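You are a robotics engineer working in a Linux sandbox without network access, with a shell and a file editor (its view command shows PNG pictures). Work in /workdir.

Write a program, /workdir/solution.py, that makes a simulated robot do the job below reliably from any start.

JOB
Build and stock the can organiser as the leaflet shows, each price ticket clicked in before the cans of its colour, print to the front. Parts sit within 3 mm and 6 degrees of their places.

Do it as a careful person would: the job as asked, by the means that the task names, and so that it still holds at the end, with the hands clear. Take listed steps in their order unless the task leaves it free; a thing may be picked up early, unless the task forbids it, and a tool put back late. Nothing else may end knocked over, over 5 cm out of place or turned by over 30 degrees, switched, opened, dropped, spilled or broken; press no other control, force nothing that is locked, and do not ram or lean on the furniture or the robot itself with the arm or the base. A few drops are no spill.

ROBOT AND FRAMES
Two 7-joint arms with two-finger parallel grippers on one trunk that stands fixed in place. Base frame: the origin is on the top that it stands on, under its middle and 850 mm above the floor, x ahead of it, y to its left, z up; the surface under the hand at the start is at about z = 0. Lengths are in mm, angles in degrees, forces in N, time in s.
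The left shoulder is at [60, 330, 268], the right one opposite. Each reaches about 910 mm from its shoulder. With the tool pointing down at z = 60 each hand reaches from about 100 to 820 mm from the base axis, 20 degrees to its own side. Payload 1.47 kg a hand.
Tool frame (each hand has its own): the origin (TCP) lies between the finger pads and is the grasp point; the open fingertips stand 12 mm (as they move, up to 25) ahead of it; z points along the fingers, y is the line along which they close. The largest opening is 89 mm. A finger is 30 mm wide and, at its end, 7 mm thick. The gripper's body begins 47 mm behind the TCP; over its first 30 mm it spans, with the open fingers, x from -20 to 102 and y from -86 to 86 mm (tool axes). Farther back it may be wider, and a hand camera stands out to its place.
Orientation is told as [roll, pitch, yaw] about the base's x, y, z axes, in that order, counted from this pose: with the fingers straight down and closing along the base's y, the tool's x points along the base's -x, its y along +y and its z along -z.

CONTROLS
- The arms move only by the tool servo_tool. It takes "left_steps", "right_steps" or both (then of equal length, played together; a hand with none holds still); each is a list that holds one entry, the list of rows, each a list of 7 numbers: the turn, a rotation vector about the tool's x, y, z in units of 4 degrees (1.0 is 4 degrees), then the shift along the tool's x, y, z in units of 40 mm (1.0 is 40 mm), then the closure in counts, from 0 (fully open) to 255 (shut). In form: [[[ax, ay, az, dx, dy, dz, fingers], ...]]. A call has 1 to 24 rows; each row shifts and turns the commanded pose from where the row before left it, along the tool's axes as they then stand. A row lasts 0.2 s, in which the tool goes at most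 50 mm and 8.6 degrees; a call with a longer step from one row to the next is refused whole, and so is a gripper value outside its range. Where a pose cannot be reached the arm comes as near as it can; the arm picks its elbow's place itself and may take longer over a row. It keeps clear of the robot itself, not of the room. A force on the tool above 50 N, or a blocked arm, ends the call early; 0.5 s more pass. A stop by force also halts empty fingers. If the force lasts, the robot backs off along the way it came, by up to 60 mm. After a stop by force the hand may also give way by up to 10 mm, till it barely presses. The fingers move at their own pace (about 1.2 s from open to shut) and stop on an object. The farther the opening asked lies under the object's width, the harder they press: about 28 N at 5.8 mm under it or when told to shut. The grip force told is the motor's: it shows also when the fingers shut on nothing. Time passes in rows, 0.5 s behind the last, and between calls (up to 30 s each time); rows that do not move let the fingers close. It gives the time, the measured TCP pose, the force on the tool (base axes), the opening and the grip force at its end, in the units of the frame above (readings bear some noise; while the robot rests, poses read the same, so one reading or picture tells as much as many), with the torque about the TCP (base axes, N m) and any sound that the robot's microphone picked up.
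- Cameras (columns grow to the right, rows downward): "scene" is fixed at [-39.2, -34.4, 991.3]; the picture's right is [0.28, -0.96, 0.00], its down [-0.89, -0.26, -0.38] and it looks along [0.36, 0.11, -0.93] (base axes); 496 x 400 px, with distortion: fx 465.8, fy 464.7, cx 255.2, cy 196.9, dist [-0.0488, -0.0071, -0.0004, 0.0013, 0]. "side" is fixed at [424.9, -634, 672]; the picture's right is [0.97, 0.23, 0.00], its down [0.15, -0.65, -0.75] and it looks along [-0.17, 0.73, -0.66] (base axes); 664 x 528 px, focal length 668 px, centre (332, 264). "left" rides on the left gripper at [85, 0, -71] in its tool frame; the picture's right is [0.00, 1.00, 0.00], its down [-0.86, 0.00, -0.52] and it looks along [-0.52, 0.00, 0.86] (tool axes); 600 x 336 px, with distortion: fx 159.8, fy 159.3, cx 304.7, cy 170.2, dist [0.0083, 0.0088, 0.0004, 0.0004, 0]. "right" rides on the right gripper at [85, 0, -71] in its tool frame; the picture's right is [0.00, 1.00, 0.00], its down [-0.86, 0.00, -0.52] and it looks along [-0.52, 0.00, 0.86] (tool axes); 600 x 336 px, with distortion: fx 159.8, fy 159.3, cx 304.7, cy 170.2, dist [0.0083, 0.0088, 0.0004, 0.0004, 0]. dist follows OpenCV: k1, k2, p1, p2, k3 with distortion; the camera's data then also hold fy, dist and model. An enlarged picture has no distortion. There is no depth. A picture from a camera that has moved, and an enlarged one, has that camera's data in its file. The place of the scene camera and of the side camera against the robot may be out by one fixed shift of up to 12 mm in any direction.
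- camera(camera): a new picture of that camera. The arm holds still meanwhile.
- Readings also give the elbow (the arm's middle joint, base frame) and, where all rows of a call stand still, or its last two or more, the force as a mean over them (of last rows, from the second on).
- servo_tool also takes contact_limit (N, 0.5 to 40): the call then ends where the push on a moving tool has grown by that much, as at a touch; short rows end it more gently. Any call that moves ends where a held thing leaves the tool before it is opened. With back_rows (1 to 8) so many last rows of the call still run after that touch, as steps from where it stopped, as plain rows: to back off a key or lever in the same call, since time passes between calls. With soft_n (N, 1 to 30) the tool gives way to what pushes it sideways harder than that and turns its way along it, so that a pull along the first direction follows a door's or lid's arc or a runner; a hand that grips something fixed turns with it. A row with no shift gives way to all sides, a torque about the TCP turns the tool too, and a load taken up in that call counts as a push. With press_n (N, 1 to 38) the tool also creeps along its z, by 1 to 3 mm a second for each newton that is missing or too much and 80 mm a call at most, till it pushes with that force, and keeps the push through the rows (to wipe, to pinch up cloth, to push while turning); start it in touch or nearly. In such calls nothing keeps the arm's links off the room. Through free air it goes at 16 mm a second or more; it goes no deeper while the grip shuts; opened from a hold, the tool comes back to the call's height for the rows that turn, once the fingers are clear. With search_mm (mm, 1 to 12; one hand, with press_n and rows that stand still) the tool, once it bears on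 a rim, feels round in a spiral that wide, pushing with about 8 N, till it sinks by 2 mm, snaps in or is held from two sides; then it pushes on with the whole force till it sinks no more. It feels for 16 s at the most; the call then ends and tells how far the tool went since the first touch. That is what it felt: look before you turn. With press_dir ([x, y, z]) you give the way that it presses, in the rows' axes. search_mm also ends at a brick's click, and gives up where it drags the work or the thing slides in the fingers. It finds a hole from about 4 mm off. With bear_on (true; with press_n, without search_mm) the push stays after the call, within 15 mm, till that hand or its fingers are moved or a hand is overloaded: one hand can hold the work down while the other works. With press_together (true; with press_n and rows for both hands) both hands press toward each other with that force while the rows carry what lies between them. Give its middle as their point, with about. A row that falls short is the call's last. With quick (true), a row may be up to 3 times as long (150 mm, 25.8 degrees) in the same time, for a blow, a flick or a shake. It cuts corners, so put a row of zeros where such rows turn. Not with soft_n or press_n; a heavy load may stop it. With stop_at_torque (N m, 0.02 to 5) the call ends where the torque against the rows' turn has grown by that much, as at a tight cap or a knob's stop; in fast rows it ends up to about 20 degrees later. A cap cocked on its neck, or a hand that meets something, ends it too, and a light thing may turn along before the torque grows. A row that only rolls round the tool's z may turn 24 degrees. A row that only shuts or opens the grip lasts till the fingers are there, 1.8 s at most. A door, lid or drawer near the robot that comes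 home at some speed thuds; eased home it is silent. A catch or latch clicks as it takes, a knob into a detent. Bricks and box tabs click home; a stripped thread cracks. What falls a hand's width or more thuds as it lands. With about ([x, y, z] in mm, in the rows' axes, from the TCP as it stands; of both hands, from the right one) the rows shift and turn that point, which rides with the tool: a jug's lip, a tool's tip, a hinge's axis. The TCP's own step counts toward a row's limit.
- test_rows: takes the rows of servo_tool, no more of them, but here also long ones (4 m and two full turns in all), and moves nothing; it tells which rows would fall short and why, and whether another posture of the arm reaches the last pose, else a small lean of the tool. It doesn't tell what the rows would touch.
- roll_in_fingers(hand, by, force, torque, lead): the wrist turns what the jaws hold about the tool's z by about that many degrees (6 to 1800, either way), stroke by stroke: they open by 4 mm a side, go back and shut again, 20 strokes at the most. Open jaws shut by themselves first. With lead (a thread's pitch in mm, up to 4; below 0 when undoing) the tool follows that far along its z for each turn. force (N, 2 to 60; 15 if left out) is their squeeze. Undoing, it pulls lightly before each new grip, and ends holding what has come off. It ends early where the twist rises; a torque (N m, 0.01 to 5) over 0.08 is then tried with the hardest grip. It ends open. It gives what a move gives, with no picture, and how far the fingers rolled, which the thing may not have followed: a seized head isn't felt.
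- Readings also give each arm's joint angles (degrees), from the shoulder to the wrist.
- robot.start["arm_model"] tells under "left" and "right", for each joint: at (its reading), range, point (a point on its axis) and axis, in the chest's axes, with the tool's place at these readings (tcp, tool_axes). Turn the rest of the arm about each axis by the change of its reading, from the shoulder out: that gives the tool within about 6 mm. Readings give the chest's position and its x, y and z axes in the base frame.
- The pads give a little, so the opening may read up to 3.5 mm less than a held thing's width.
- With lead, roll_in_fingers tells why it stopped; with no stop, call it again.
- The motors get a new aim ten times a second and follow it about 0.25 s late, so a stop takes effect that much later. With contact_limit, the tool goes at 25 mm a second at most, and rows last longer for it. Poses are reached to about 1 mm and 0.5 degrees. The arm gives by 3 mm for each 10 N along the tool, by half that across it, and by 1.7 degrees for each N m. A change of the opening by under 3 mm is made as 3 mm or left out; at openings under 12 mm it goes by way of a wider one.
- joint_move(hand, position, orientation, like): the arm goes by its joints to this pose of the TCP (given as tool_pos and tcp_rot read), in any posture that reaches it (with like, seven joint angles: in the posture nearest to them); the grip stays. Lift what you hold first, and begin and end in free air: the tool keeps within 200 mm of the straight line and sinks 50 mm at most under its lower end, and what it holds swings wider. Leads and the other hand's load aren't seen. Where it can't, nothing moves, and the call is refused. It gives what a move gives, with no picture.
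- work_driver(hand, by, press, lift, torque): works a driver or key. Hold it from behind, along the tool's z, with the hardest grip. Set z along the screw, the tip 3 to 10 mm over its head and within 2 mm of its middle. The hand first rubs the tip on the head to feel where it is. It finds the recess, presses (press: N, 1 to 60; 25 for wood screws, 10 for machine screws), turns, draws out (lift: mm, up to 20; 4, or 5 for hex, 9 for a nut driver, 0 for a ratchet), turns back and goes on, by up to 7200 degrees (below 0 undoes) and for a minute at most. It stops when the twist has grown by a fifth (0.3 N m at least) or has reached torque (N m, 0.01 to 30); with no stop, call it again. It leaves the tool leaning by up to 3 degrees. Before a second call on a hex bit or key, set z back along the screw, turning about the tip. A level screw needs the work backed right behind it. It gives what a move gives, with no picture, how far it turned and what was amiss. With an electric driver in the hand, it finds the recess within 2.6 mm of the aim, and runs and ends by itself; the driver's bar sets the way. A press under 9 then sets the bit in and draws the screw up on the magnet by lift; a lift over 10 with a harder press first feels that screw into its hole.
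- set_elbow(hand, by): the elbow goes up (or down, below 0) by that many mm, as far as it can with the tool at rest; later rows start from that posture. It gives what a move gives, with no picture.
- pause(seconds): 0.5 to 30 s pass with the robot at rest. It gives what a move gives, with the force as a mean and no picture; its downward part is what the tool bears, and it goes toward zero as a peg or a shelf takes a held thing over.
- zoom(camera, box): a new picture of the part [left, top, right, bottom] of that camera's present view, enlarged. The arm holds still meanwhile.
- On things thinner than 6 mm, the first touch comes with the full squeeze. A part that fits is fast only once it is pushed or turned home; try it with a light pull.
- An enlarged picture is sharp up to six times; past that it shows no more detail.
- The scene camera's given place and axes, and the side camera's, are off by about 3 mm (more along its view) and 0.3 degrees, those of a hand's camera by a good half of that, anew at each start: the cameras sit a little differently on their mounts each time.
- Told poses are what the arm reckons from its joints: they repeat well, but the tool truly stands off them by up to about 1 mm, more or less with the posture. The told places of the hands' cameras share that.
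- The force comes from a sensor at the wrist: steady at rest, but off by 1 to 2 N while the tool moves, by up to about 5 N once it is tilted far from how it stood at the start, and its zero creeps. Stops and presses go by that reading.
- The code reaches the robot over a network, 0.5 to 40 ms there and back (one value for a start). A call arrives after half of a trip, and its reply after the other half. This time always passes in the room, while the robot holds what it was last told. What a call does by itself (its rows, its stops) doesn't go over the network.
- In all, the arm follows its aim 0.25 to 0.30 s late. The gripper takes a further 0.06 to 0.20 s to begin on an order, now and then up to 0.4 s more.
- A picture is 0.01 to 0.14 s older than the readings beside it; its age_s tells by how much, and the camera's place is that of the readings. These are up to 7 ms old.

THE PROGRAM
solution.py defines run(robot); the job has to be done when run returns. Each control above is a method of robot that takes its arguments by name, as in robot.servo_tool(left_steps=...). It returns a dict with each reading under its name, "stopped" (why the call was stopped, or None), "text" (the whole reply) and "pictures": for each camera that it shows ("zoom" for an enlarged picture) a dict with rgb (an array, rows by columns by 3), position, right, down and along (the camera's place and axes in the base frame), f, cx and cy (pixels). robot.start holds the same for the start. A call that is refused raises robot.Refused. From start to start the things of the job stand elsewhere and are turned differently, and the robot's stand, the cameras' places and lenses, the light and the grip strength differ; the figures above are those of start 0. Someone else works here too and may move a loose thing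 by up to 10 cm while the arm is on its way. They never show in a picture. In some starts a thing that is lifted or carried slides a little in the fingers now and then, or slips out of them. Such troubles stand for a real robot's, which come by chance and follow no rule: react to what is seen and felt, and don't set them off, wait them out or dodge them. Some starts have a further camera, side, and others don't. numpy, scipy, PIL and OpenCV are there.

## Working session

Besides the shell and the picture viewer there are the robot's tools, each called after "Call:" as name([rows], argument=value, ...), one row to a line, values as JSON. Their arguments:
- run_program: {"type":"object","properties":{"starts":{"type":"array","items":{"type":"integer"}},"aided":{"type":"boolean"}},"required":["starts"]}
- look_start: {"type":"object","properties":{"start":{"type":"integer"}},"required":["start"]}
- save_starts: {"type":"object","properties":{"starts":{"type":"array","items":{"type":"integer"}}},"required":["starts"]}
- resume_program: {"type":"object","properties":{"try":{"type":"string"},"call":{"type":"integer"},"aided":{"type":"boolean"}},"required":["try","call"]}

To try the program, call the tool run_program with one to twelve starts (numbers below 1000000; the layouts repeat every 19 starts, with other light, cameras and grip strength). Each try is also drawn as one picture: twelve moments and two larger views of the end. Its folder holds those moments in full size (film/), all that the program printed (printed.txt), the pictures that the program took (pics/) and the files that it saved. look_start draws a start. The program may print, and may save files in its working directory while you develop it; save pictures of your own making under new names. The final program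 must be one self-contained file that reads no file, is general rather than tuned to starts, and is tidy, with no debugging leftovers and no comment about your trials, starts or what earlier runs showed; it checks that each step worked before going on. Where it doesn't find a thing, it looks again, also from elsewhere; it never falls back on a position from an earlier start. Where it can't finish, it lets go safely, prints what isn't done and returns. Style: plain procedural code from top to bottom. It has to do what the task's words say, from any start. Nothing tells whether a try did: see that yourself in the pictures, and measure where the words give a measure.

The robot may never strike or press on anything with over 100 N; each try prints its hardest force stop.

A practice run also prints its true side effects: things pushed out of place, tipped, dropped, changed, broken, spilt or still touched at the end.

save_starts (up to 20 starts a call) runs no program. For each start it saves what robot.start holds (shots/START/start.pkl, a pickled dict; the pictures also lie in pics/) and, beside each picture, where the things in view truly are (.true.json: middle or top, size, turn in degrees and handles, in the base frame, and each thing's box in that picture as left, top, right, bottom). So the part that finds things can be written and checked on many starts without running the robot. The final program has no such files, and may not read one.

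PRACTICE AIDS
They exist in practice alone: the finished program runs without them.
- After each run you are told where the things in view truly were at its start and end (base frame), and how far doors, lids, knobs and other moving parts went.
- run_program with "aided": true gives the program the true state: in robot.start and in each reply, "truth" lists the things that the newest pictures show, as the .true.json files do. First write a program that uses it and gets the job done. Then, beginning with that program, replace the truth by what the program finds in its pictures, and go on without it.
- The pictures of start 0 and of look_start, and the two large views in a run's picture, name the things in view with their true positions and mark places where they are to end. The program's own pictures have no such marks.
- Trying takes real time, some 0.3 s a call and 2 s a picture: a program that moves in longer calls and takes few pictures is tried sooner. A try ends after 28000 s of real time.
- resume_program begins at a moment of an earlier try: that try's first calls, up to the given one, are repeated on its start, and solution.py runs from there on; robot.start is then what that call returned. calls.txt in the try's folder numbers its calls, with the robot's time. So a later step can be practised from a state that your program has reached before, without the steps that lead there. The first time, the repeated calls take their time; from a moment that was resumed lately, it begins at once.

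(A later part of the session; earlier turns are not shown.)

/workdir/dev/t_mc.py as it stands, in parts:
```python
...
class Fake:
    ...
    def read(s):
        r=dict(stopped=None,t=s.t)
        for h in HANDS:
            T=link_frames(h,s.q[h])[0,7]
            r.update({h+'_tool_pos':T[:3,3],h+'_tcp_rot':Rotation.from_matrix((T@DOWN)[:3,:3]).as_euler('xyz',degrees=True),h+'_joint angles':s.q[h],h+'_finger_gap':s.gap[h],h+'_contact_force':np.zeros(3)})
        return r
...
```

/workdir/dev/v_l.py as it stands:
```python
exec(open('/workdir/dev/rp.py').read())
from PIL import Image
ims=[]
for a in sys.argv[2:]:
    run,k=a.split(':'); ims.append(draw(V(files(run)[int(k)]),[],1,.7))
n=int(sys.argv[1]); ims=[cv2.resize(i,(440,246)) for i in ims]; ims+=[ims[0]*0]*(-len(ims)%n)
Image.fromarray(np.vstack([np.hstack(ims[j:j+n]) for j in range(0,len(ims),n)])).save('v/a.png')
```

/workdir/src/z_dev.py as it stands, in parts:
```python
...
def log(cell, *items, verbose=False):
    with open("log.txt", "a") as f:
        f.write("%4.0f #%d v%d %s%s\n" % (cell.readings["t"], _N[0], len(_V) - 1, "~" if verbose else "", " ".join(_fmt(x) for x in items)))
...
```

```bash
cd /workdir; for d in runs/043_*; do echo "== $d"; grep -E "FORCED|spotted (t|i|l|d)|sheet|SLIPPED|HANDED|FAILED|FLIPPED|OUT OF|  slot|STOP" $d/log.txt | grep -v "held thing\|it sank" | cut -c1-118 | head -24; done | grep -v "SLIPPED\|HANDED OVER True" | cut -c1-125
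```

```text
== runs/043_start100
 598 #432 v72 FORCED DROP transit 0.39 (220.4 -105.5 221.7) 12.6
 605 #439 v73 sheet <174.4 -266.4 5.0|3.3> 1.0 0.78
 627 #456 v77 spotted ticket orange <191.8 -178.3 -3.8|-89.9> (0.24 0.17) tilt 91.1  ((0.24 0.17) (0.22 0.17) (0.30 0.
 649 #468 v81 spotted ticket orange <191.6 -221.5 -3.8|-90.0> (0.27 0.17) tilt 90.2  ((0.27 0.17) (0.25 0.17) (0.24 0.
 671 #480 v85 spotted ticket orange <191.8 -178.3 -4.4|-90.1> (0.25 0.17) tilt 88.4  ((0.25 0.17) (0.23 0.17) (0.23 0.
 695 #492 v89 spotted ticket orange <218.0 -221.3 -2.9|89.9> (0.20 0.19) tilt 90.9  ((0.20 0.19) (0.20 0.19) (0.20 0.1
 728 #509 v93 spotted ticket orange <128.2 126.7 13.7|-52.7> (0.72 0.39) tilt 104.6  ((0.72 0.39) (0.58 0.52) (0.72 0.
 751 #522 v97 spotted ticket orange <127.3 126.8 4.6|-52.9> (0.74 0.77) tilt 81.5  ((0.74 0.77) (0.73 0.77) (0.73 0.77
 786 #533 v98 PRINT FLIPPED
 829 #562 v103 spotted ticket orange <105.6 128.5 6.0|127.0> (0.86 0.84) tilt 97.1  ((0.86 0.84) (0.79 0.87) (0.79 0.8
 964 #640 v110 FORCED DROP transit 0.51 (241.9 -3.1 204.1) 13.9
 982 #655 v114 spotted ticket black <255.7 -40.4 17.2|-45.2> (0.54 0.37) tilt 81.8  ((0.54 0.37) (0.51 0.38) (0.57 0.3
1010 #667 v118 spotted ticket black <255.1 -41.2 23.1|-47.0> (0.50 0.46) tilt 99.1  ((0.50 0.46) (0.50 0.41) (0.42 0.3
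1037 #679 v122 spotted ticket black <256.4 -41.9 18.0|132.5> (0.36 0.40) tilt 79.5  ((0.36 0.40) (0.45 0.30) (0.43 0.3
1072 #695 v126 spotted ticket black <198.3 31.6 13.8|96.0> (0.47 0.28) tilt 96.4  ((0.47 0.28) (0.46 0.26) (0.48 0.20)
1107 #711 v130 spotted ticket black <255.5 -41.1 19.1|-45.3> (0.49 0.49) tilt 82.0  ((0.49 0.49) (0.43 0.30) (0.42 0.3
== runs/043_start101
 544 #406 v70 FORCED DROP transit 0.76 (250.7 173.0 186.0) 7.7
 552 #413 v71 sheet <176.7 -242.0 5.0|-0.9> 1.0 0.77
 566 #425 v75 spotted ticket blue <218.0 218.6 15.2|160.7> (0.69 0.71) tilt 84.4  ((0.69 0.71) (0.67 0.71) (0.67 0.71)
 639 #460 v80 spotted ticket blue <197.3 206.4 5.1|157.2> (0.74 0.72) tilt 92.4  ((0.74 0.72) (0.71 0.72) (0.70 0.72) 
 704 #494 v85 spotted ticket blue <200.5 154.9 4.8|-173.8> (0.69 0.72) tilt 88.5  ((0.69 0.72) (0.62 0.76) (0.63 0.73)
 860 #583 v94 FORCED DROP lift 0 (244.8 -7.3 61.1) 1.6
== runs/043_start102
 639 #479 v84 FORCED DROP transit 0.81 (272.2 41.7 197.4) 9.7
 645 #485 v85 sheet <158.4 -316.0 5.0|2.1> 1.0 0.74
 660 #497 v89 spotted ticket orange <272.7 74.9 43.3|10.3> (0.66 0.64) tilt 89.9  ((0.66 0.64) (0.62 0.66) (0.48 0.47)
 711 #521 v94 spotted ticket orange <233.6 63.1 16.6|-164.8> (0.69 0.63) tilt 94.7  ((0.69 0.63) (0.66 0.65) (0.65 0.6
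 854 #602 v106 spotted ticket black <398.8 -6.6 -3.0|-177.9> (0.71 0.47) tilt 6.8  ((0.71 0.47) (0.45 0.55) (0.60 0.25
 885 #618 v110 spotted ticket black <324.0 -9.1 -2.1|-179.2> (0.47 0.22) tilt 8.2  ((0.47 0.22) (0.37 0.32) (0.39 0.30
 912 #632 v114 spotted ticket black <333.6 38.0 2.5|93.2> (0.64 0.37) tilt 88.2  ((0.64 0.37) (0.60 0.37) (0.51 0.43) 
 947 #648 v118 spotted ticket black <204.5 -157.4 14.8|-89.0> (0.66 0.56) tilt 9.9  ((0.66 0.56) (0.66 0.54) (0.64 0.5
1014 #678 v121 STOP servo_tool stopped in row 5 (left hand): the force on the tool passed its limit at 58 N (the readi
1032 #692 v123 STOP servo_tool stopped in row 1 (left hand): the force on the tool passed its limit at 53 N (the readi
1044 #702 v126   slot <200.9 -84.0 16.0|-90.2> (0.51 0.00) 1.0
1080 #731 v132 spotted ticket black <188.8 -84.0 20.9|-89.1> (0.65 0.76) tilt 89.6  ((0.65 0.76) (0.65 0.76) (0.65 0.7
1114 #744 v133 GRIP FAILED -2.7 <199.0 -83.8 40.8|-89.3> 31.1
1140 #763 v137 spotted ticket black <227.6 -174.9 20.5|-89.1> (0.62 0.72) tilt 90.4  ((0.62 0.72) (0.63 0.71) (0.62 0.
== runs/043_start103
 621 #466 v81 FORCED DROP lift 0 (199.3 65.2 149.0) 0.98
 691 #521 v88 FORCED DROP descent 1 (242.7 321.9 87.1) 0.86
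 698 #527 v89 sheet <184.4 -263.8 5.0|-2.3> 1.0 0.75
 711 #539 v93 spotted in its seat <242.1 322.1 20.3|-88.2>
== runs/043_start105
 611 #446 v76 FORCED DROP descent 1 (232.3 212.6 173.9) 2.0
 624 #457 v77 sheet <178.8 -269.3 5.0|0.8> 0.97 0.94
 640 #470 v81 spotted in its seat <231.7 212.1 18.5|-92.5>
 697 #508 v85 FORCED DROP lift 0 (209.8 -53.9 60.0) 1.6
== runs/043_start106
 195 #158 v32 sheet <172.1 -253.5 5.0|-1.6> 1.0 0.94
 209 #170 v36 spotted low stop green <272.7 110.8 17.8|86.8> (0.95 0.80) tilt 0.83  ((0.95 0.80) (0.95 0.80) (0.95 0.8
 586 #434 v75 FORCED DROP transit 0.56 (251.7 -6.9 183.3) 6.6
 611 #453 v79 spotted ticket blue <234.9 -12.9 5.5|11.3> (0.75 0.74) tilt 60.4  ((0.75 0.74) (0.74 0.74) (0.74 0.74) (
 666 #481 v84 spotted ticket blue <217.3 -9.2 4.2|-3.7> (0.65 0.76) tilt 79.4  ((0.65 0.76) (0.68 0.70) (0.62 0.75) (0
 834 #584 v95 FORCED DROP transit 0.26 (280.3 -59.5 204.5) 13.5
 861 #603 v99 spotted ticket black <251.6 24.0 16.7|-10.7> (0.42 0.42) tilt 116.7  ((0.42 0.42) (0.39 0.42) (0.43 0.35
 886 #615 v103 spotted ticket black <397.3 -244.7 19.5|-69.3> (0.86 0.77) tilt 89.3  ((0.86 0.77) (0.86 0.77) (0.86 0.
== runs/043_start107
 635 #464 v79 FORCED DROP descent 1 (310.2 145.9 57.2) 0.10
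 643 #470 v80 sheet <185.3 -257.4 5.0|1.4> 0.92 0.77
 657 #482 v84 spotted in its seat <310.6 145.5 17.8|4.5>
 698 #511 v88 FORCED DROP lift 0 (200.0 -57.7 108.5) 1.7
== runs/043_start108
 588 #441 v74 sheet <170.6 -259.0 5.0|3.9> 0.83 0.94
 606 #457 v79 spotted ticket blue <266.1 176.6 53.0|-175.6> (0.18 0.19) tilt 168.4  ((0.18 0.19) (0.19 0.14) (0.14 0.1
 630 #469 v83 spotted ticket blue <169.7 -28.8 -4.8|84.6> (0.25 0.19) tilt 80.5  ((0.25 0.19) (0.26 0.17) (0.31 0.11) 
 654 #482 v87 spotted ticket blue <266.7 177.1 50.1|6.0> (0.22 0.20) tilt 168.1  ((0.22 0.20) (0.19 0.16) (0.19 0.14) 
 678 #495 v91 spotted ticket blue <167.8 -71.7 -2.9|90.1> (0.20 0.17) tilt 92.6  ((0.20 0.17) (0.20 0.17) (0.20 0.17) 
 704 #507 v95 spotted ticket blue <230.0 222.1 26.3|98.7> (0.42 0.35) tilt 15.8  ((0.42 0.35) (0.42 0.35) (0.27 0.18) 
 729 #520 v99 spotted ticket blue <487.5 79.7 49.2|159.5> (0.30 0.18) tilt 104.9  ((0.30 0.18) (0.19 0.14) (0.24 0.08)
 754 #532 v103 spotted ticket blue <332.5 215.2 3.2|91.8> (0.26 0.21) tilt 89.0  ((0.26 0.21) (0.29 0.16) (0.32 0.09) 
 794 #555 v107 spotted ticket blue <167.8 -71.6 -3.9|90.0> (0.20 0.17) tilt 91.9  ((0.20 0.17) (0.20 0.17) (0.20 0.17)
 827 #573 v111 spotted ticket blue <58.6 -168.9 4.9|59.3> (0.77 0.80) tilt 87.0  ((0.77 0.80) (0.77 0.80) (0.75 0.80) 
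 895 #610 v117 spotted ticket blue <341.9 -128.8 14.8|-89.4> (0.74 0.82) tilt 89.2  ((0.74 0.82) (0.74 0.78) (0.73 0.7
 950 #633 v120 spotted ticket blue <391.7 -140.3 -1.7|84.4> (0.80 0.56) tilt 87.0  ((0.80 0.56) (0.69 0.66) (0.69 0.65
1029 #668 v125 spotted ticket blue <399.4 -132.6 5.0|-87.6> (0.69 0.76) tilt 91.2  ((0.69 0.76) (0.69 0.77) (0.69 0.77
1101 #694 v130 spotted ticket blue <467.3 -102.7 4.1|98.8> (0.77 0.84) tilt 80.6  ((0.77 0.84) (0.74 0.87) (0.74 0.85)
1128 #701 v131 PRINT FLIPPED
1175 #733 v136 spotted ticket blue <468.7 -80.6 5.4|-82.9> (0.75 0.85) tilt 94.0  ((0.75 0.85) (0.74 0.84) (0.74 0.83)
1206 #742 v137 GRIP FAILED 1.4 <481.5 -82.4 33.7|98.1> 30.1
1242 #766 v141 spotted ticket blue <465.1 -81.2 6.0|97.4> (0.75 0.86) tilt 92.7  ((0.75 0.86) (0.75 0.85) (0.74 0.85) 
1267 #772 v142 GRIP FAILED 13.1 <475.8 -80.4 38.6|97.4> 50.9
1301 #795 v146 spotted ticket blue <465.3 -81.5 4.9|97.9> (0.75 0.87) tilt 90.5  ((0.75 0.87) (0.75 0.87) (0.74 0.87) 
1350 #819 v149 spotted ticket blue <461.7 -99.7 5.0|91.1> (0.77 0.75) tilt 83.6  ((0.77 0.75) (0.77 0.75) (0.77 0.75) 
== runs/043_start109
 404 #301 v58 sheet <169.8 -260.5 5.0|3.1> 0.99 0.74
 737 #511 v91 FORCED DROP transit 0.47 (260.3 -72.4 209.0) 5.3
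 762 #530 v95 spotted ticket orange <225.3 -172.2 20.7|94.6> (0.78 0.86) tilt 84.8  ((0.78 0.86) (0.78 0.86) (0.77 0.8
 913 #611 v101 FORCED DROP transit 0.37 (260.2 -27.5 205.6) 10.9
 940 #630 v105 spotted ticket black <268.8 53.5 16.9|-91.0> (0.60 0.49) tilt 92.4  ((0.60 0.49) (0.60 0.49) (0.57 0.47
== runs/043_start110
 574 #428 v73 FORCED DROP transit 0.12 (272.6 -20.4 190.8) 9.6
 580 #435 v74 sheet <167.7 -314.5 5.0|-0.9> 0.95 0.69
 604 #452 v78 spotted ticket orange <192.7 -71.7 -5.0|-90.2> (0.28 0.17) tilt 77.0  ((0.28 0.17) (0.28 0.17) (0.27 0.1
 627 #464 v82 spotted ticket orange <192.7 -72.0 -5.0|-89.8> (0.27 0.17) tilt 77.0  ((0.27 0.17) (0.27 0.17) (0.26 0.1
 660 #482 v86 spotted ticket orange <193.0 -72.0 -5.4|-90.3> (0.27 0.17) tilt 77.6  ((0.27 0.17) (0.27 0.17) (0.27 0.1
 699 #502 v90 spotted ticket orange <179.8 -271.7 0.3|-113.8> (0.72 0.70) tilt 0.73  ((0.72 0.70) (0.74 0.63) (0.66 0.
== runs/043_start111
 568 #415 v70 FORCED DROP descent 1 (329.3 163.9 164.5) 0.10
 585 #425 v71 sheet <173.9 -299.6 5.0|-1.3> 1.0 0.65
 599 #437 v75 spotted in its seat <328.9 163.5 19.8|-1.5>
 664 #486 v82 FORCED DROP lift 0 (200.6 -7.0 110.2) 0.63
== runs/043_start112
 610 #447 v76 FORCED DROP transit 0.54 (277.0 127.6 195.6) 10.4
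 617 #453 v77 sheet <170.2 -253.6 5.0|0.2> 0.92 0.77
 632 #465 v81 spotted ticket orange <288.1 123.8 22.8|-81.3> (0.84 0.86) tilt 95.3  ((0.84 0.86) (0.83 0.86) (0.83 0.8
 773 #546 v88 FORCED DROP transit 0.66 (247.3 233.0 213.7) 2.9
 799 #567 v92 spotted ticket black <198.7 178.1 4.0|88.5> (0.60 0.66) tilt 100.8  ((0.60 0.66) (0.59 0.67) (0.59 0.62)
```

```bash
cd /workdir && awk '$1>=790 && $1<=1200' runs/043_start102/log.txt | grep -v "~  grip\|load \|let go" | cut -c1-170 | head -64
```

```text
 802 #562 v97   taker (-0.96 0.06 0.20) 
 807 #566 v97 HANDED OVER True
 814 #571 v98   in hand (2.1 4.3) 0.93 was  now  25.0 20.9 (0.93 0.83 0.83 0.38 0.74 0.38 0.51 0.57 0.24 0.61 0.29 0.63 0.29)
 820 #575 v99 ~  base <341.8 103.3 18.0|2.0> moved (0.89 0.07) 0.72
 824 #577 v99   down 0.68 0 (-0.20 -0.80 1.4) ()
 826 #578 v99    pressed {'press_n': 14} (261.1 100.0 61.3) (-2.9 -8.2 14.5) (snap)
 831 #583 v100   seen <261.8 100.3 18.0|-87.8> 1.0 (0.20 0.29) 0.09 
 831 #583 v100   check <0.2 0.0 0.0|0.3> 0.20 0.06
 831 #583 v100 18 ticket black right lean 0 cost 19.8  None
 836 #587 v101   seen None 0.00 False False 
 836 #587 v101 LOST ticket black <284.0 -22.6 16.0|-177.1> None (snap)
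 854 #602 v106 spotted ticket black <398.8 -6.6 -3.0|-177.9> (0.71 0.47) tilt 6.8  ((0.71 0.47) (0.45 0.55) (0.60 0.25) (0.39 0.35) (0.57 0.17) (0.51 0.20) (0.47 0.17) (0
 885 #618 v110 spotted ticket black <324.0 -9.1 -2.1|-179.2> (0.47 0.22) tilt 8.2  ((0.47 0.22) (0.37 0.32) (0.39 0.30) (0.37 0.30) (0.35 0.25) (0.38 0.21) (0.39 0.20) (0
 912 #632 v114 spotted ticket black <333.6 38.0 2.5|93.2> (0.64 0.37) tilt 88.2  ((0.64 0.37) (0.60 0.37) (0.51 0.43) (0.59 0.35) (0.64 0.27) (0.52 0.38) (0.47 0.30) (0.4
 947 #648 v118 spotted ticket black <204.5 -157.4 14.8|-89.0> (0.66 0.56) tilt 9.9  ((0.66 0.56) (0.66 0.54) (0.64 0.53) (0.56 0.54) (0.55 0.46) (0.51 0.49) (0.58 0.34) (
 947 #648 v118 18 ticket black left lean (fallen 9.9 0 47.8 23.4 37) cost 21.5  None
 970 #657 v119   seen <205.2 -157.0 15.2|-89.1> 0.55 (0.87 0.19) 9.8 
 974 #659 v119   reached -6.1 (-0.80 0.50 -0.20)
 980 #665 v120   in hand (2.1 8.1) 0.97 was  now  10.0 2.3 (0.97 0.74 0.83 0.46 0.77 0.31 0.76 0.35 0.50 0.32 0.30 0.28 0.27)
 985 #669 v121 ~  base <342.0 103.2 18.0|1.9> moved (0.28 0.05) 0.77
 989 #671 v121   down 8.0 0 (-2.0 0.70 1.8) ()
 992 #673 v121   caught False (6.8 1.3 0.00) (-1.5 0.50 0.10)
1009 #675 v121 ~STOP servo_tool stopped in row 2 (left hand): it sank and bears again, or is held from two sides; the commanded pose is now th
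1009 #675 v121    pressed {'press_n': 12, 'search_mm': 4} (246.8 165.8 50.4) (-1.0 0.80 -0.40) ()
1011 #676 v121    pressed {'press_n': 14} (247.7 165.1 49.5) (-3.2 7.9 16.2) ()
1012 #677 v121    pressed {'press_n': 22} (248.5 165.4 48.3) (-3.8 8.1 20.6) ()
1014 #678 v121 STOP servo_tool stopped in row 5 (left hand): the force on the tool passed its limit at 58 N (the readings are from after the 
1014 #678 v121    pressed {'press_n': 32} (248.3 164.5 41.8) (-4.0 1.5 7.2) ()
1020 #683 v122   in hand (3.4 10.7) 0.37 was  now  1.1 9.6 (0.37 0.26 0.18 0.27 0.11 0.18 0.12 0.25 0.13 0.30 0.10 0.26 0.11)
1022 #686 v123 ~  base <342.1 102.8 18.0|2.0> moved (0.33 0.02) 0.82
1026 #688 v123   down -5.2 0 (-1.0 0.70 -0.40) ()
1028 #689 v123    pressed {'press_n': 14} (256.1 164.9 47.7) (-2.1 5.6 14.8) ()
1029 #690 v123    pressed {'press_n': 22} (257.9 165.0 42.9) (2.4 10.4 22.4) ()
1031 #691 v123    pressed {'press_n': 32} (258.0 164.9 42.9) (1.6 13.8 30.0) ()
1032 #692 v123 STOP servo_tool stopped in row 1 (left hand): the force on the tool passed its limit at 53 N (the readings are from after the 
1037 #696 v124   in hand (6.1 7.3) 0.33 was  now  1.0 7.9 (0.33 0.23 0.25 0.28 0.23 0.27 0.18 0.25 0.13 0.26 0.20 0.19 0.19)
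1037 #696 v124 NO DELIVERY <200.8 -84.5 16.0|-90.2>
1039 #698 v125   in hand (20.2 67.1) 0.37 was  now  1.0 66.6 (0.35 0.19 0.26 0.28 0.30 0.26 0.13 0.25 0.22 0.25 0.19 0.37 0.12)
1044 #702 v126   slot <200.9 -84.0 16.0|-90.2> (0.51 0.00) 1.0
1049 #704 v126   down -11.7 0 (-1.4 1.2 2.1) ()
1052 #707 v126 18 ticket black left lean 0 cost 9.4  None
1055 #711 v127   seen None 0.41 False False 
1055 #711 v127 LOST ticket black <200.9 -84.0 16.0|-90.2> None ()
1080 #731 v132 spotted ticket black <188.8 -84.0 20.9|-89.1> (0.65 0.76) tilt 89.6  ((0.65 0.76) (0.65 0.76) (0.65 0.76) (0.65 0.76) (0.58 0.66) (0.60 0.58) (0.60 0.58) (
1080 #731 v132 18 ticket black left lean (fallen 0.00 1 40.0 11.1 40) cost 40.2  None
1108 #740 v133   seen <189.1 -83.9 20.7|-89.3> 0.74 (0.35 0.14) 89.6 
1112 #742 v133   reached -2.7 (-1.0 0.40 -0.10)
1114 #744 v133 GRIP FAILED -2.7 <199.0 -83.8 40.8|-89.3> 31.1
1117 #746 v133 LOST ticket black <189.1 -83.9 20.7|-89.3> (204.1 -83.7 20.8) ()
1140 #763 v137 spotted ticket black <227.6 -174.9 20.5|-89.1> (0.62 0.72) tilt 90.4  ((0.62 0.72) (0.63 0.71) (0.62 0.71) (0.62 0.71) (0.61 0.62) (0.62 0.61) (0.60 0.59) 
1140 #763 v137 18 ticket black left lean (fallen 0.00 1 40.0 10.5 40) cost 40.2  None
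1165 #771 v138   seen <228.1 -174.6 20.5|-89.1> 0.76 (0.61 0.07) 90.4 
1170 #773 v138   reached -2.4 (-1.2 0.80 0.40)
1176 #779 v139   in hand (2.2 1.3) 0.81 was  now  90.0 89.8 (0.81 0.68 0.72 0.70 0.70 0.69 0.39 0.24 0.38 0.13 0.20 0.21 0.06)
1176 #779 v139 NO DELIVERY None
1176 #779 v139   hand-over options 64 (68.5 68.5 70.5)
1176 #779 v139   meeting 0.78 <437.3 99.8 406.7|-173.7> (-18.0 -5.3 -1.6 137.9 86.7 112.1 120.1) (31.8 -17.2 -4.9 121.6 65.3 55.8 -110.9)
1192 #788 v139   taker (-0.23 -0.19 -0.04) 
1197 #792 v139 HANDED OVER True
```

```bash
cd /workdir && python3 dev/v_l.py 4 043_start102:100 043_start102:101 043_start102:102 043_start102:115 043_start102:119 043_start102:120 043_start102:121 043_start102:122 043_start102:123 043_start102:124 043_start102:125 043_start102:127
```

```text
(no output)
```

View /workdir/v/a.png

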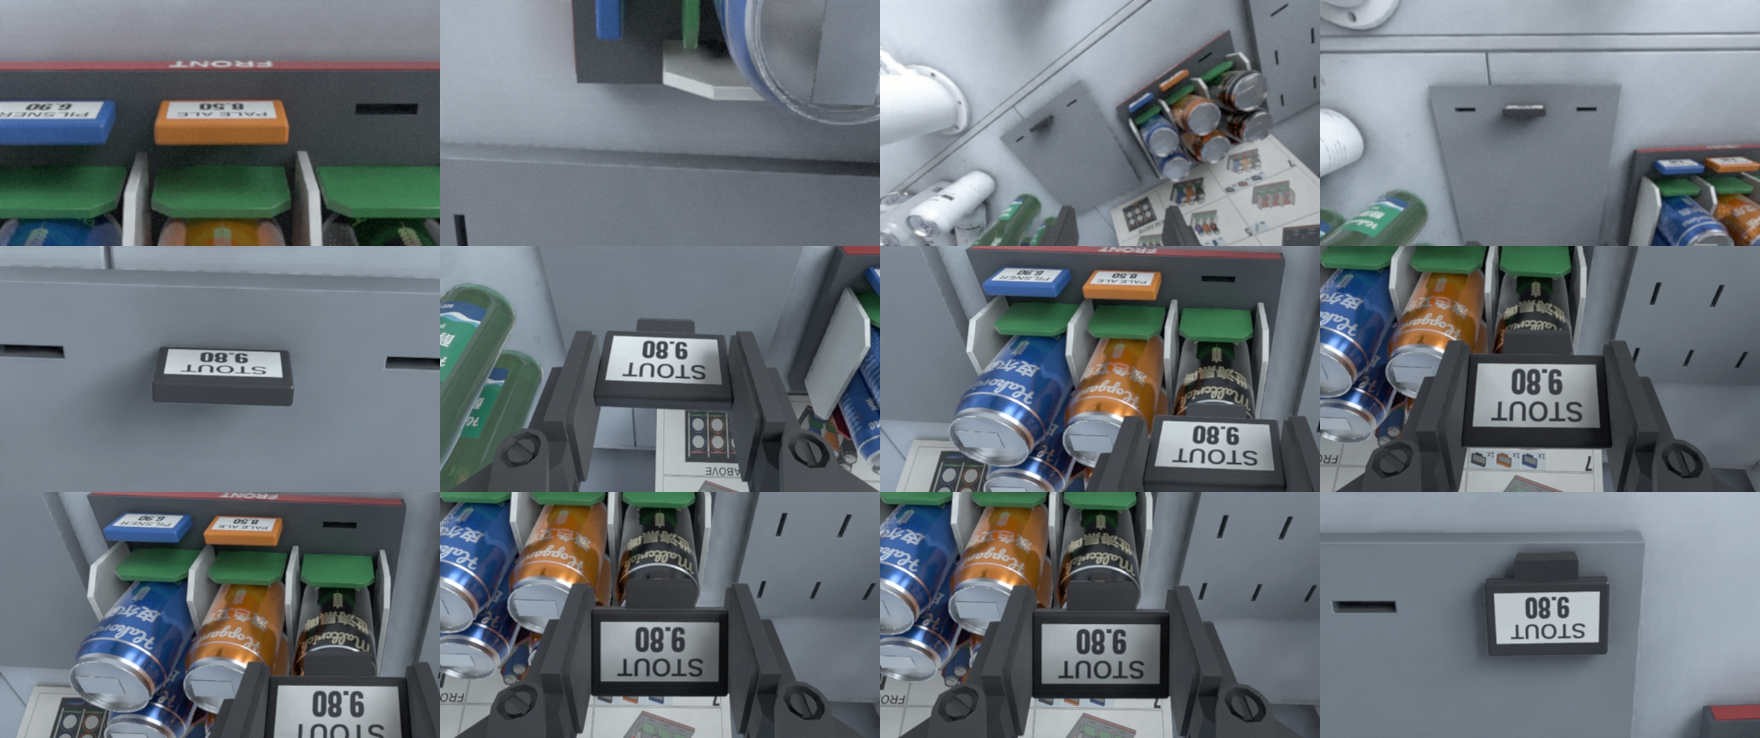

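```bash
cd /workdir && grep "confirm ticket" runs/043_start102/log.txt | cut -c1-150; echo; grep -h "confirm ticket black" runs/04[0-3]*/log.txt runs/03[89]*/log.txt | awk '{print $(NF-2)}' | sort -n | tr '\n' ' '; k=$(grep "confirm ticket black" runs/043_start102/log.txt | awk '{print "043_start102:" substr($3,2)}'); python3 dev/v_l.py 3 $k
```

```text
  35 #37 v13   confirm ticket blue <199.8 -84.6 16.0|-89.5> 0.56 blue None
  36 #39 v14   confirm ticket orange <199.8 -229.0 16.0|-90.3> 0.62 orange None
  38 #41 v15   confirm ticket black <199.7 -158.9 16.0|-91.2> 0.33 black None
  39 #43 v16   confirm ticket black <199.2 -12.6 16.0|-89.5> 0.00 black None
  40 #45 v17   confirm ticket black <199.4 -301.0 16.0|-90.3> 0.00 black None
  41 #47 v18   confirm ticket black <199.8 -158.9 16.0|-91.1> 0.35 black None
  42 #49 v19   confirm ticket black <284.0 -22.6 16.0|-177.1> 0.55 black None

0.00 0.00 0.00 0.00 0.00 0.00 0.00 0.00 0.00 0.00 0.00 0.00 0.00 0.00 0.00 0.00 0.00 0.00 0.00 0.00 0.00 0.00 0.00 0.00 0.00 0.00 0.00 0.00 0.00 0.00 0.00 0.00 0.00 0.00 0.00 0.00 0.00 0.00 0.00 0.00 0.00 0.00 0.00 black black black black black black black black black black black black black black black black black black black black black black black black black black black black black black black black 0.21 0.33 0.33 0.33 0.33 0.35 0.38 0.38 0.38 0.40 0.40 0.40 0.42 0.42 0.46 0.46 0.48 0.48 0.48 0.48 0.48 0.48 0.48 0.48 0.48 0.48 0.49 0.50 0.52 0.52 0.52 0.52 0.52 0.52 0.52 0.52 0.54 0.54 0.54 0.54 0.54 0.54 0.54 0.54 0.55 0.56 0.56 0.58 0.58 0.60 0.60 0.60 0.65 0.65 0.65 0.65 0.67 0.67 0.67 0.67 0.69 0.69 0.69 0.69 0.71 0.71 0.71 0.73 0.75 0.75 0.75 0.75 0.77 0.77 0.77 0.79 0.79 0.79 0.81 0.81 0.81 0.81 0.83 0.83 0.85 0.85 0.85 0.88 0.92 0.92 0.92 0.92 0.94 
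```

View /workdir/v/a.png

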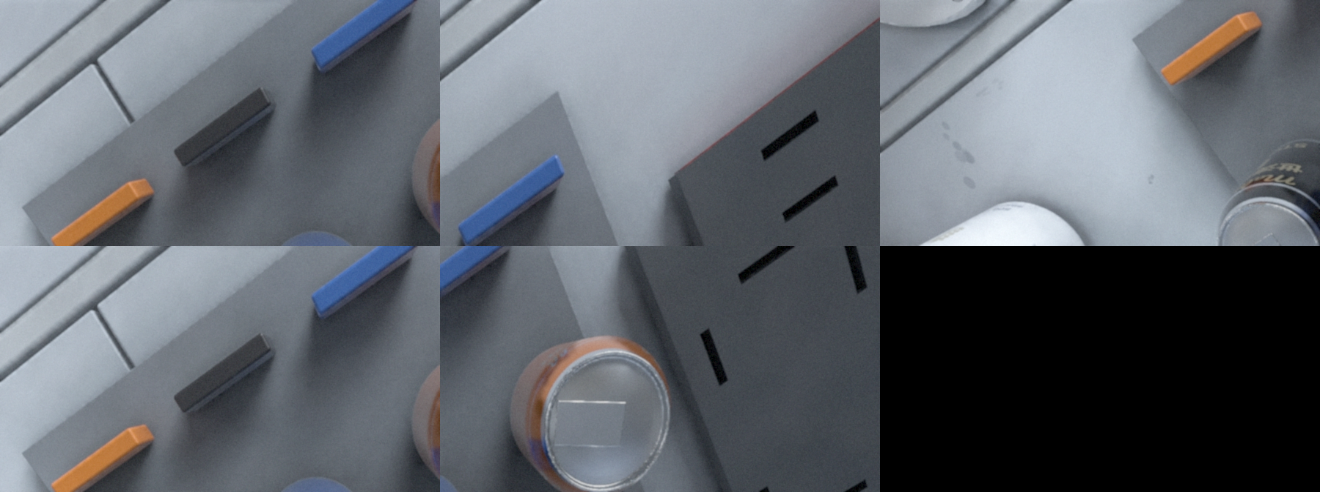

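```bash
cd /workdir && python3 - <<'EOF'
import glob,re,numpy as np
T={'row-true':[],'row-false':[],'other-false':[],'col-true':[],'col-false':[]}
for d in sorted(glob.glob('runs/0[34]*')):
    try: L=open(d+'/log.txt',errors='ignore').read()
    except: continue
    M=[(m[0],float(m[1]),float(m[2]),float(m[3]),float(m[4])) for m in re.findall(r'confirm ticket (\w+) <(\S+) (\S+) \S+\|(\S+)> (\S+)',L)]
    g={c:[m for m in M if m[0]==c and m[4]>=.55][-1:] for c in ('blue','orange')}
    if not all(g.values()): continue
    b,o=np.array(g['blue'][0][1:3]),np.array(g['orange'][0][1:3]); mid=(b+o)/2
    for m in M:
        p=np.array(m[1:3])
        if m[0]!='black': T['col-true' if np.linalg.norm(p-np.array(g[m[0]][0][1:3]))<8 else 'col-false'].append(m[4]); continue
        k='row-true' if np.linalg.norm(p-mid)<8 else 'row-false' if min(np.linalg.norm(p-(mid+s*(b-o))) for s in (1,-1))<10 else 'other-false'
        T[k].append(m[4])
for k,v in T.items(): print(k,len(v),sorted(v)[:8],sorted(v)[-8:])
EOF
awk '$1>=820' runs/043_start108/log.txt | grep -v "~  grip\|load \|let go\|options\|meeting\|LOST\|NO DELIVERY None\|drag path" | cut -c1-140 | head -90
```

```text
row-true 239 [0.33, 0.33, 0.33, 0.33, 0.33, 0.35, 0.35, 0.35] [0.92, 0.92, 0.92, 0.92, 0.94, 0.94, 0.94, 0.94]
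row-false 156 [0.0, 0.0, 0.0, 0.0, 0.0, 0.0, 0.0, 0.0] [0.0, 0.0, 0.0, 0.0, 0.0, 0.0, 0.0, 0.0]
other-false 29 [0.0, 0.08, 0.1, 0.1, 0.15, 0.15, 0.17, 0.19] [0.38, 0.38, 0.49, 0.5, 0.5, 0.54, 0.55, 0.67]
col-true 262 [0.31, 0.33, 0.33, 0.33, 0.35, 0.38, 0.38, 0.38] [1.0, 1.0, 1.0, 1.0, 1.0, 1.0, 1.0, 1.0]
col-false 21 [0.19, 0.29, 0.29, 0.35, 0.35, 0.35, 0.38, 0.38] [0.4, 0.4, 0.4, 0.4, 0.44, 0.5, 0.52, 0.52]
 827 #573 v111 spotted ticket blue <58.6 -168.9 4.9|59.3> (0.77 0.80) tilt 87.0  ((0.77 0.80) (0.77 0.80) (0.75 0.80) (0.76 0.78) (0.74 0.80
 827 #573 v111 16 ticket blue left lean (fallen 5.7 1 40.0 6.9 26) cost 47.7  None
 854 #583 v112   seen <57.8 -169.4 4.8|59.2> 0.89 (0.98 0.10) 87.0 
 859 #585 v112   reached 0.53 (0.50 0.20 1.4)
 865 #591 v113   in hand (1.1 3.4) 0.78 was  now  87.0 87.4 (0.78 0.68 0.59 0.56 0.52 0.33 0.19 0.25 0.04 0.19 -0.10 0.16 0.04)
 870 #593 v113 STOP joint_move stopped (left hand): the held thing left the tool; the commanded pose is now the measured one
 870 #593 v113 HEARD thud
 870 #593 v113 SLIPPED OUT (thud thud)
 895 #610 v117 spotted ticket blue <341.9 -128.8 14.8|-89.4> (0.74 0.82) tilt 89.2  ((0.74 0.82) (0.74 0.78) (0.73 0.78) (0.72 0.79) (0.76 0
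 895 #610 v117 16 ticket blue right lean pushing cost 5.0  None
 917 #615 v118   seen <341.3 -128.0 14.5|-89.4> 0.81 (1.1 0.06) 89.2 
 921 #617 v118   on the part -0.47 (-1.2 -0.30 0.40)
 925 #618 v118   dragged (72.4 -0.60 0.80) (-1.7 -0.20 1.6)
 950 #633 v120 spotted ticket blue <391.7 -140.3 -1.7|84.4> (0.80 0.56) tilt 87.0  ((0.80 0.56) (0.69 0.66) (0.69 0.65) (0.69 0.65) (0.68 0.
 950 #633 v120 16 ticket blue left lean drawing cost 15.9 TIGHT None
 975 #637 v121   seen None 0.25 False False 
 982 #639 v121   on the part 14.8 (0.30 -1.2 0.90)
 984 #640 v121    pressed {'press_n': 8, 'bear_on': True} (408.8 -133.4 50.3) (-1.8 1.0 8.4) (thud thud)
 999 #647 v121   dragged (79.1 58.3 -21.2) (-3.8 -2.9 8.6)
1029 #668 v125 spotted ticket blue <399.4 -132.6 5.0|-87.6> (0.69 0.76) tilt 91.2  ((0.69 0.76) (0.69 0.77) (0.69 0.77) (0.68 0.77) (0.69 0.
1029 #668 v125 16 ticket blue right lean drawing cost 9.5 TIGHT None
1061 #671 v126   seen <399.2 -132.5 4.7|-87.6> 0.62 (0.41 0.13) 91.2 
1069 #673 v126   on the part -0.48 (-0.90 0.40 0.80)
1070 #674 v126    pressed {'press_n': 8, 'bear_on': True} (414.1 -122.0 36.2) (-2.7 -0.80 6.2) (thud thud)
1083 #680 v126   dragged (70.9 34.9 -0.10) (-3.0 -2.4 7.8)
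1101 #694 v130 spotted ticket blue <467.3 -102.7 4.1|98.8> (0.77 0.84) tilt 80.6  ((0.77 0.84) (0.74 0.87) (0.74 0.85) (0.74 0.85) (0.73 0.8
1101 #694 v130 16 ticket blue left lean drawing cost 4.9  None
1128 #701 v131   seen <466.7 -102.9 4.0|98.6> 0.72 (0.58 0.14) 80.6 
1128 #701 v131 PRINT FLIPPED
1128 #701 v131 16 ticket blue left lean drawing cost 5.2  None
1133 #704 v132   seen <466.7 -103.0 3.9|-81.5> 0.63 (0.23 0.18) 80.6 
1137 #706 v132   on the part -2.8 (0.30 0.30 0.30)
1139 #707 v132    pressed {'press_n': 8, 'bear_on': True} (490.0 -101.3 36.8) (-0.80 1.5 7.5) (thud thud)
1142 #709 v132   dragged (1.3 19.4 0.10) (0.20 -3.7 8.2)
1175 #733 v136 spotted ticket blue <468.7 -80.6 5.4|-82.9> (0.75 0.85) tilt 94.0  ((0.75 0.85) (0.74 0.84) (0.74 0.83) (0.74 0.83) (0.74 0.8
1175 #733 v136 16 ticket blue left lean (fallen 18.5 1 40.0 6.9 3) cost 47.7  None
1199 #738 v137   seen <468.3 -81.1 5.2|-82.9> 0.69 (0.63 0.13) 94.1 
1203 #740 v137   reached 1.4 (0.60 -0.40 0.60)
1206 #742 v137 STOP servo_tool stopped in row 1 (left hand): the held thing left the tool; the commanded pose is now the measured one
1206 #742 v137 GRIP FAILED 1.4 <481.5 -82.4 33.7|98.1> 30.1
1242 #766 v141 spotted ticket blue <465.1 -81.2 6.0|97.4> (0.75 0.86) tilt 92.7  ((0.75 0.86) (0.75 0.85) (0.74 0.85) (0.74 0.85) (0.74 0.85
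1242 #766 v141 16 ticket blue left lean (fallen 0.00 1 40.0 6.7 4) cost 47.6  None
1263 #770 v142   seen <464.8 -81.3 5.7|97.6> 0.86 (0.42 0.17) 92.7 
1267 #772 v142   reached 13.1 (1.4 -0.60 2.2)
1267 #772 v142 GRIP FAILED 13.1 <475.8 -80.4 38.6|97.4> 50.9
1301 #795 v146 spotted ticket blue <465.3 -81.5 4.9|97.9> (0.75 0.87) tilt 90.5  ((0.75 0.87) (0.75 0.87) (0.74 0.87) (0.74 0.87) (0.80 0.80
1301 #795 v146 16 ticket blue left lean pushing cost 10.1  None
1320 #799 v147   seen <465.0 -81.5 4.3|98.0> 0.79 (0.78 0.08) 90.5 
1324 #801 v147   on the part -0.60 (0.30 -0.10 0.10)
1326 #802 v147   dragged (-0.30 -36.4 -0.20) (0.60 -0.20 -0.10)
1350 #819 v149 spotted ticket blue <461.7 -99.7 5.0|91.1> (0.77 0.75) tilt 83.6  ((0.77 0.75) (0.77 0.75) (0.77 0.75) (0.77 0.75) (0.72 0.78
1350 #819 v149 16 ticket blue left lean (fallen 15.9 1 40.0 3.8 3) cost 53.6  None
1361 #823 v150   seen <461.9 -99.7 4.8|91.0> 0.69 (0.34 0.12) 83.6 
1365 #825 v150   reached 16.8 (0.30 0.50 1.2)
1365 #825 v150 GRIP FAILED 16.8 <468.1 -103.3 46.0|89.3> 50.9
1402 #850 v154 spotted ticket blue <461.2 -100.0 3.3|91.3> (0.84 0.87) tilt 81.5  ((0.84 0.87) (0.84 0.87) (0.84 0.87) (0.84 0.87) (0.84 0.8
1402 #850 v154 16 ticket blue left lean drawing cost 5.0  None
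1422 #854 v155   seen <461.2 -100.2 3.1|91.2> 0.75 (0.25 0.15) 81.4 
1422 #854 v155 PRINT FLIPPED
1422 #854 v155 16 ticket blue left lean drawing cost 5.3  None
1428 #857 v156   seen <461.3 -100.4 3.0|-89.0> 0.64 (0.22 0.18) 81.4 
1432 #859 v156   on the part -1.4 (0.20 0.10 1.0)
1434 #860 v156    pressed {'press_n': 8, 'bear_on': True} (484.7 -100.7 37.0) (-0.40 1.3 7.5) (thud thud)
1437 #862 v156   dragged (1.7 18.1 -0.10) (-0.10 -3.8 7.9)
1468 #885 v160 spotted ticket blue <464.4 -78.9 6.6|-90.0> (0.80 0.82) tilt 95.1  ((0.80 0.82) (0.79 0.82) (0.79 0.82) (0.76 0.82) (0.76 0.8
1468 #885 v160 16 ticket blue left lean (fallen 5.6 1 40.0 6.7 3) cost 45.6  None
1484 #889 v161   seen <463.9 -79.3 6.3|-90.0> 0.69 (0.68 0.10) 95.1 
1488 #891 v161   reached 9.9 (0.10 0.60 1.4)
1488 #891 v161 GRIP FAILED 9.9 <476.7 -78.4 35.7|90.1> 51.2
1522 #914 v165 spotted ticket blue <464.0 -78.8 6.4|-90.5> (0.72 0.87) tilt 92.8  ((0.72 0.87) (0.74 0.84) (0.73 0.84) (0.71 0.85) (0.73 0.8
1522 #914 v165 16 ticket blue left lean (fallen 35.0 2 40.0 9.8 4) cost 66.9  None
1540 #919 v166   seen <464.1 -79.0 6.2|-90.3> 0.82 (0.35 0.18) 92.9 
1544 #921 v166   reached 0.84 (1.8 0.20 0.90)
1550 #927 v167   in hand (0.99 0.82) 0.78 was  now  89.9 89.8 (0.78 0.74 0.69 0.67 0.67 0.48 0.33 0.18 0.30 0.21 0.28 0.21 0.25)
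1554 #929 v167 STOP joint_move stopped (left hand): the held thing left the tool; the commanded pose is now the measured one
1554 #929 v167 HEARD thud
1554 #929 v167 SLIPPED OUT (thud thud thud)
1569 #942 v171 spotted ticket blue <343.7 113.4 19.4|-0.4> (0.84 0.85) tilt 84.4  ((0.84 0.85) (0.83 0.85) (0.83 0.85) (0.82 0.85) (0.83 0.8
1569 #942 v171 TROUBLE Traceback (most recent call last):
  File "solution.py", line 2539, in run
    do_job(cell)
    ~~~~~~^^^^^^
  File "solution.py", line 2498, in do_job
    build(cell, len(LEAFLET))
    ~~~~~^^^^^^^^^^^^^^^^^^^^
  File "solution.py", line 2489, in build
    raise RuntimeError(f"the {LEAFLET[step][0]} could not be put in")
RuntimeError: the ticket could not be put in
1586 #944 v171 end 1713.6
```

```bash
cd /workdir && ls && wc -l src/*.py && cat build.sh && ls runs | tail -30
```

```text
build.sh
dev
mont.py
pics
runs
shots
solution.py
src
src_bak_024
src_bak_028
src_bak_029
src_bak_031
src_bak_033
src_bak_034
src_bak_036
src_bak_038
src_bak_039
src_bak_041
src_bak_042
start0
v
zm.py
   406 src/a_model.py
   608 src/b_plan.py
   130 src/c_move.py
   600 src/d_see.py
   804 src/e_job.py
    47 src/z_dev.py
  2595 total
#!/bin/bash
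# build.sh [final]
cd /workdir
if [ "$1" = final ]; then cat src/[a-e]_*.py | grep -v '# DEV$' > solution.py
else cat src/[a-e]_*.py src/z_dev.py > solution.py; fi
python3 -c "import ast;ast.parse(open('solution.py').read())" && wc -l solution.py
041_start111
041_start112
041_start113
041_start114
041_start122
041_start123
042_start380
042_start381
042_start382
042_start383
042_start384
042_start385
042_start386
042_start387
042_start388
042_start389
042_start390
042_start391
043_start100
043_start101
043_start102
043_start103
043_start105
043_start106
043_start107
043_start108
043_start109
043_start110
043_start111
043_start112
```

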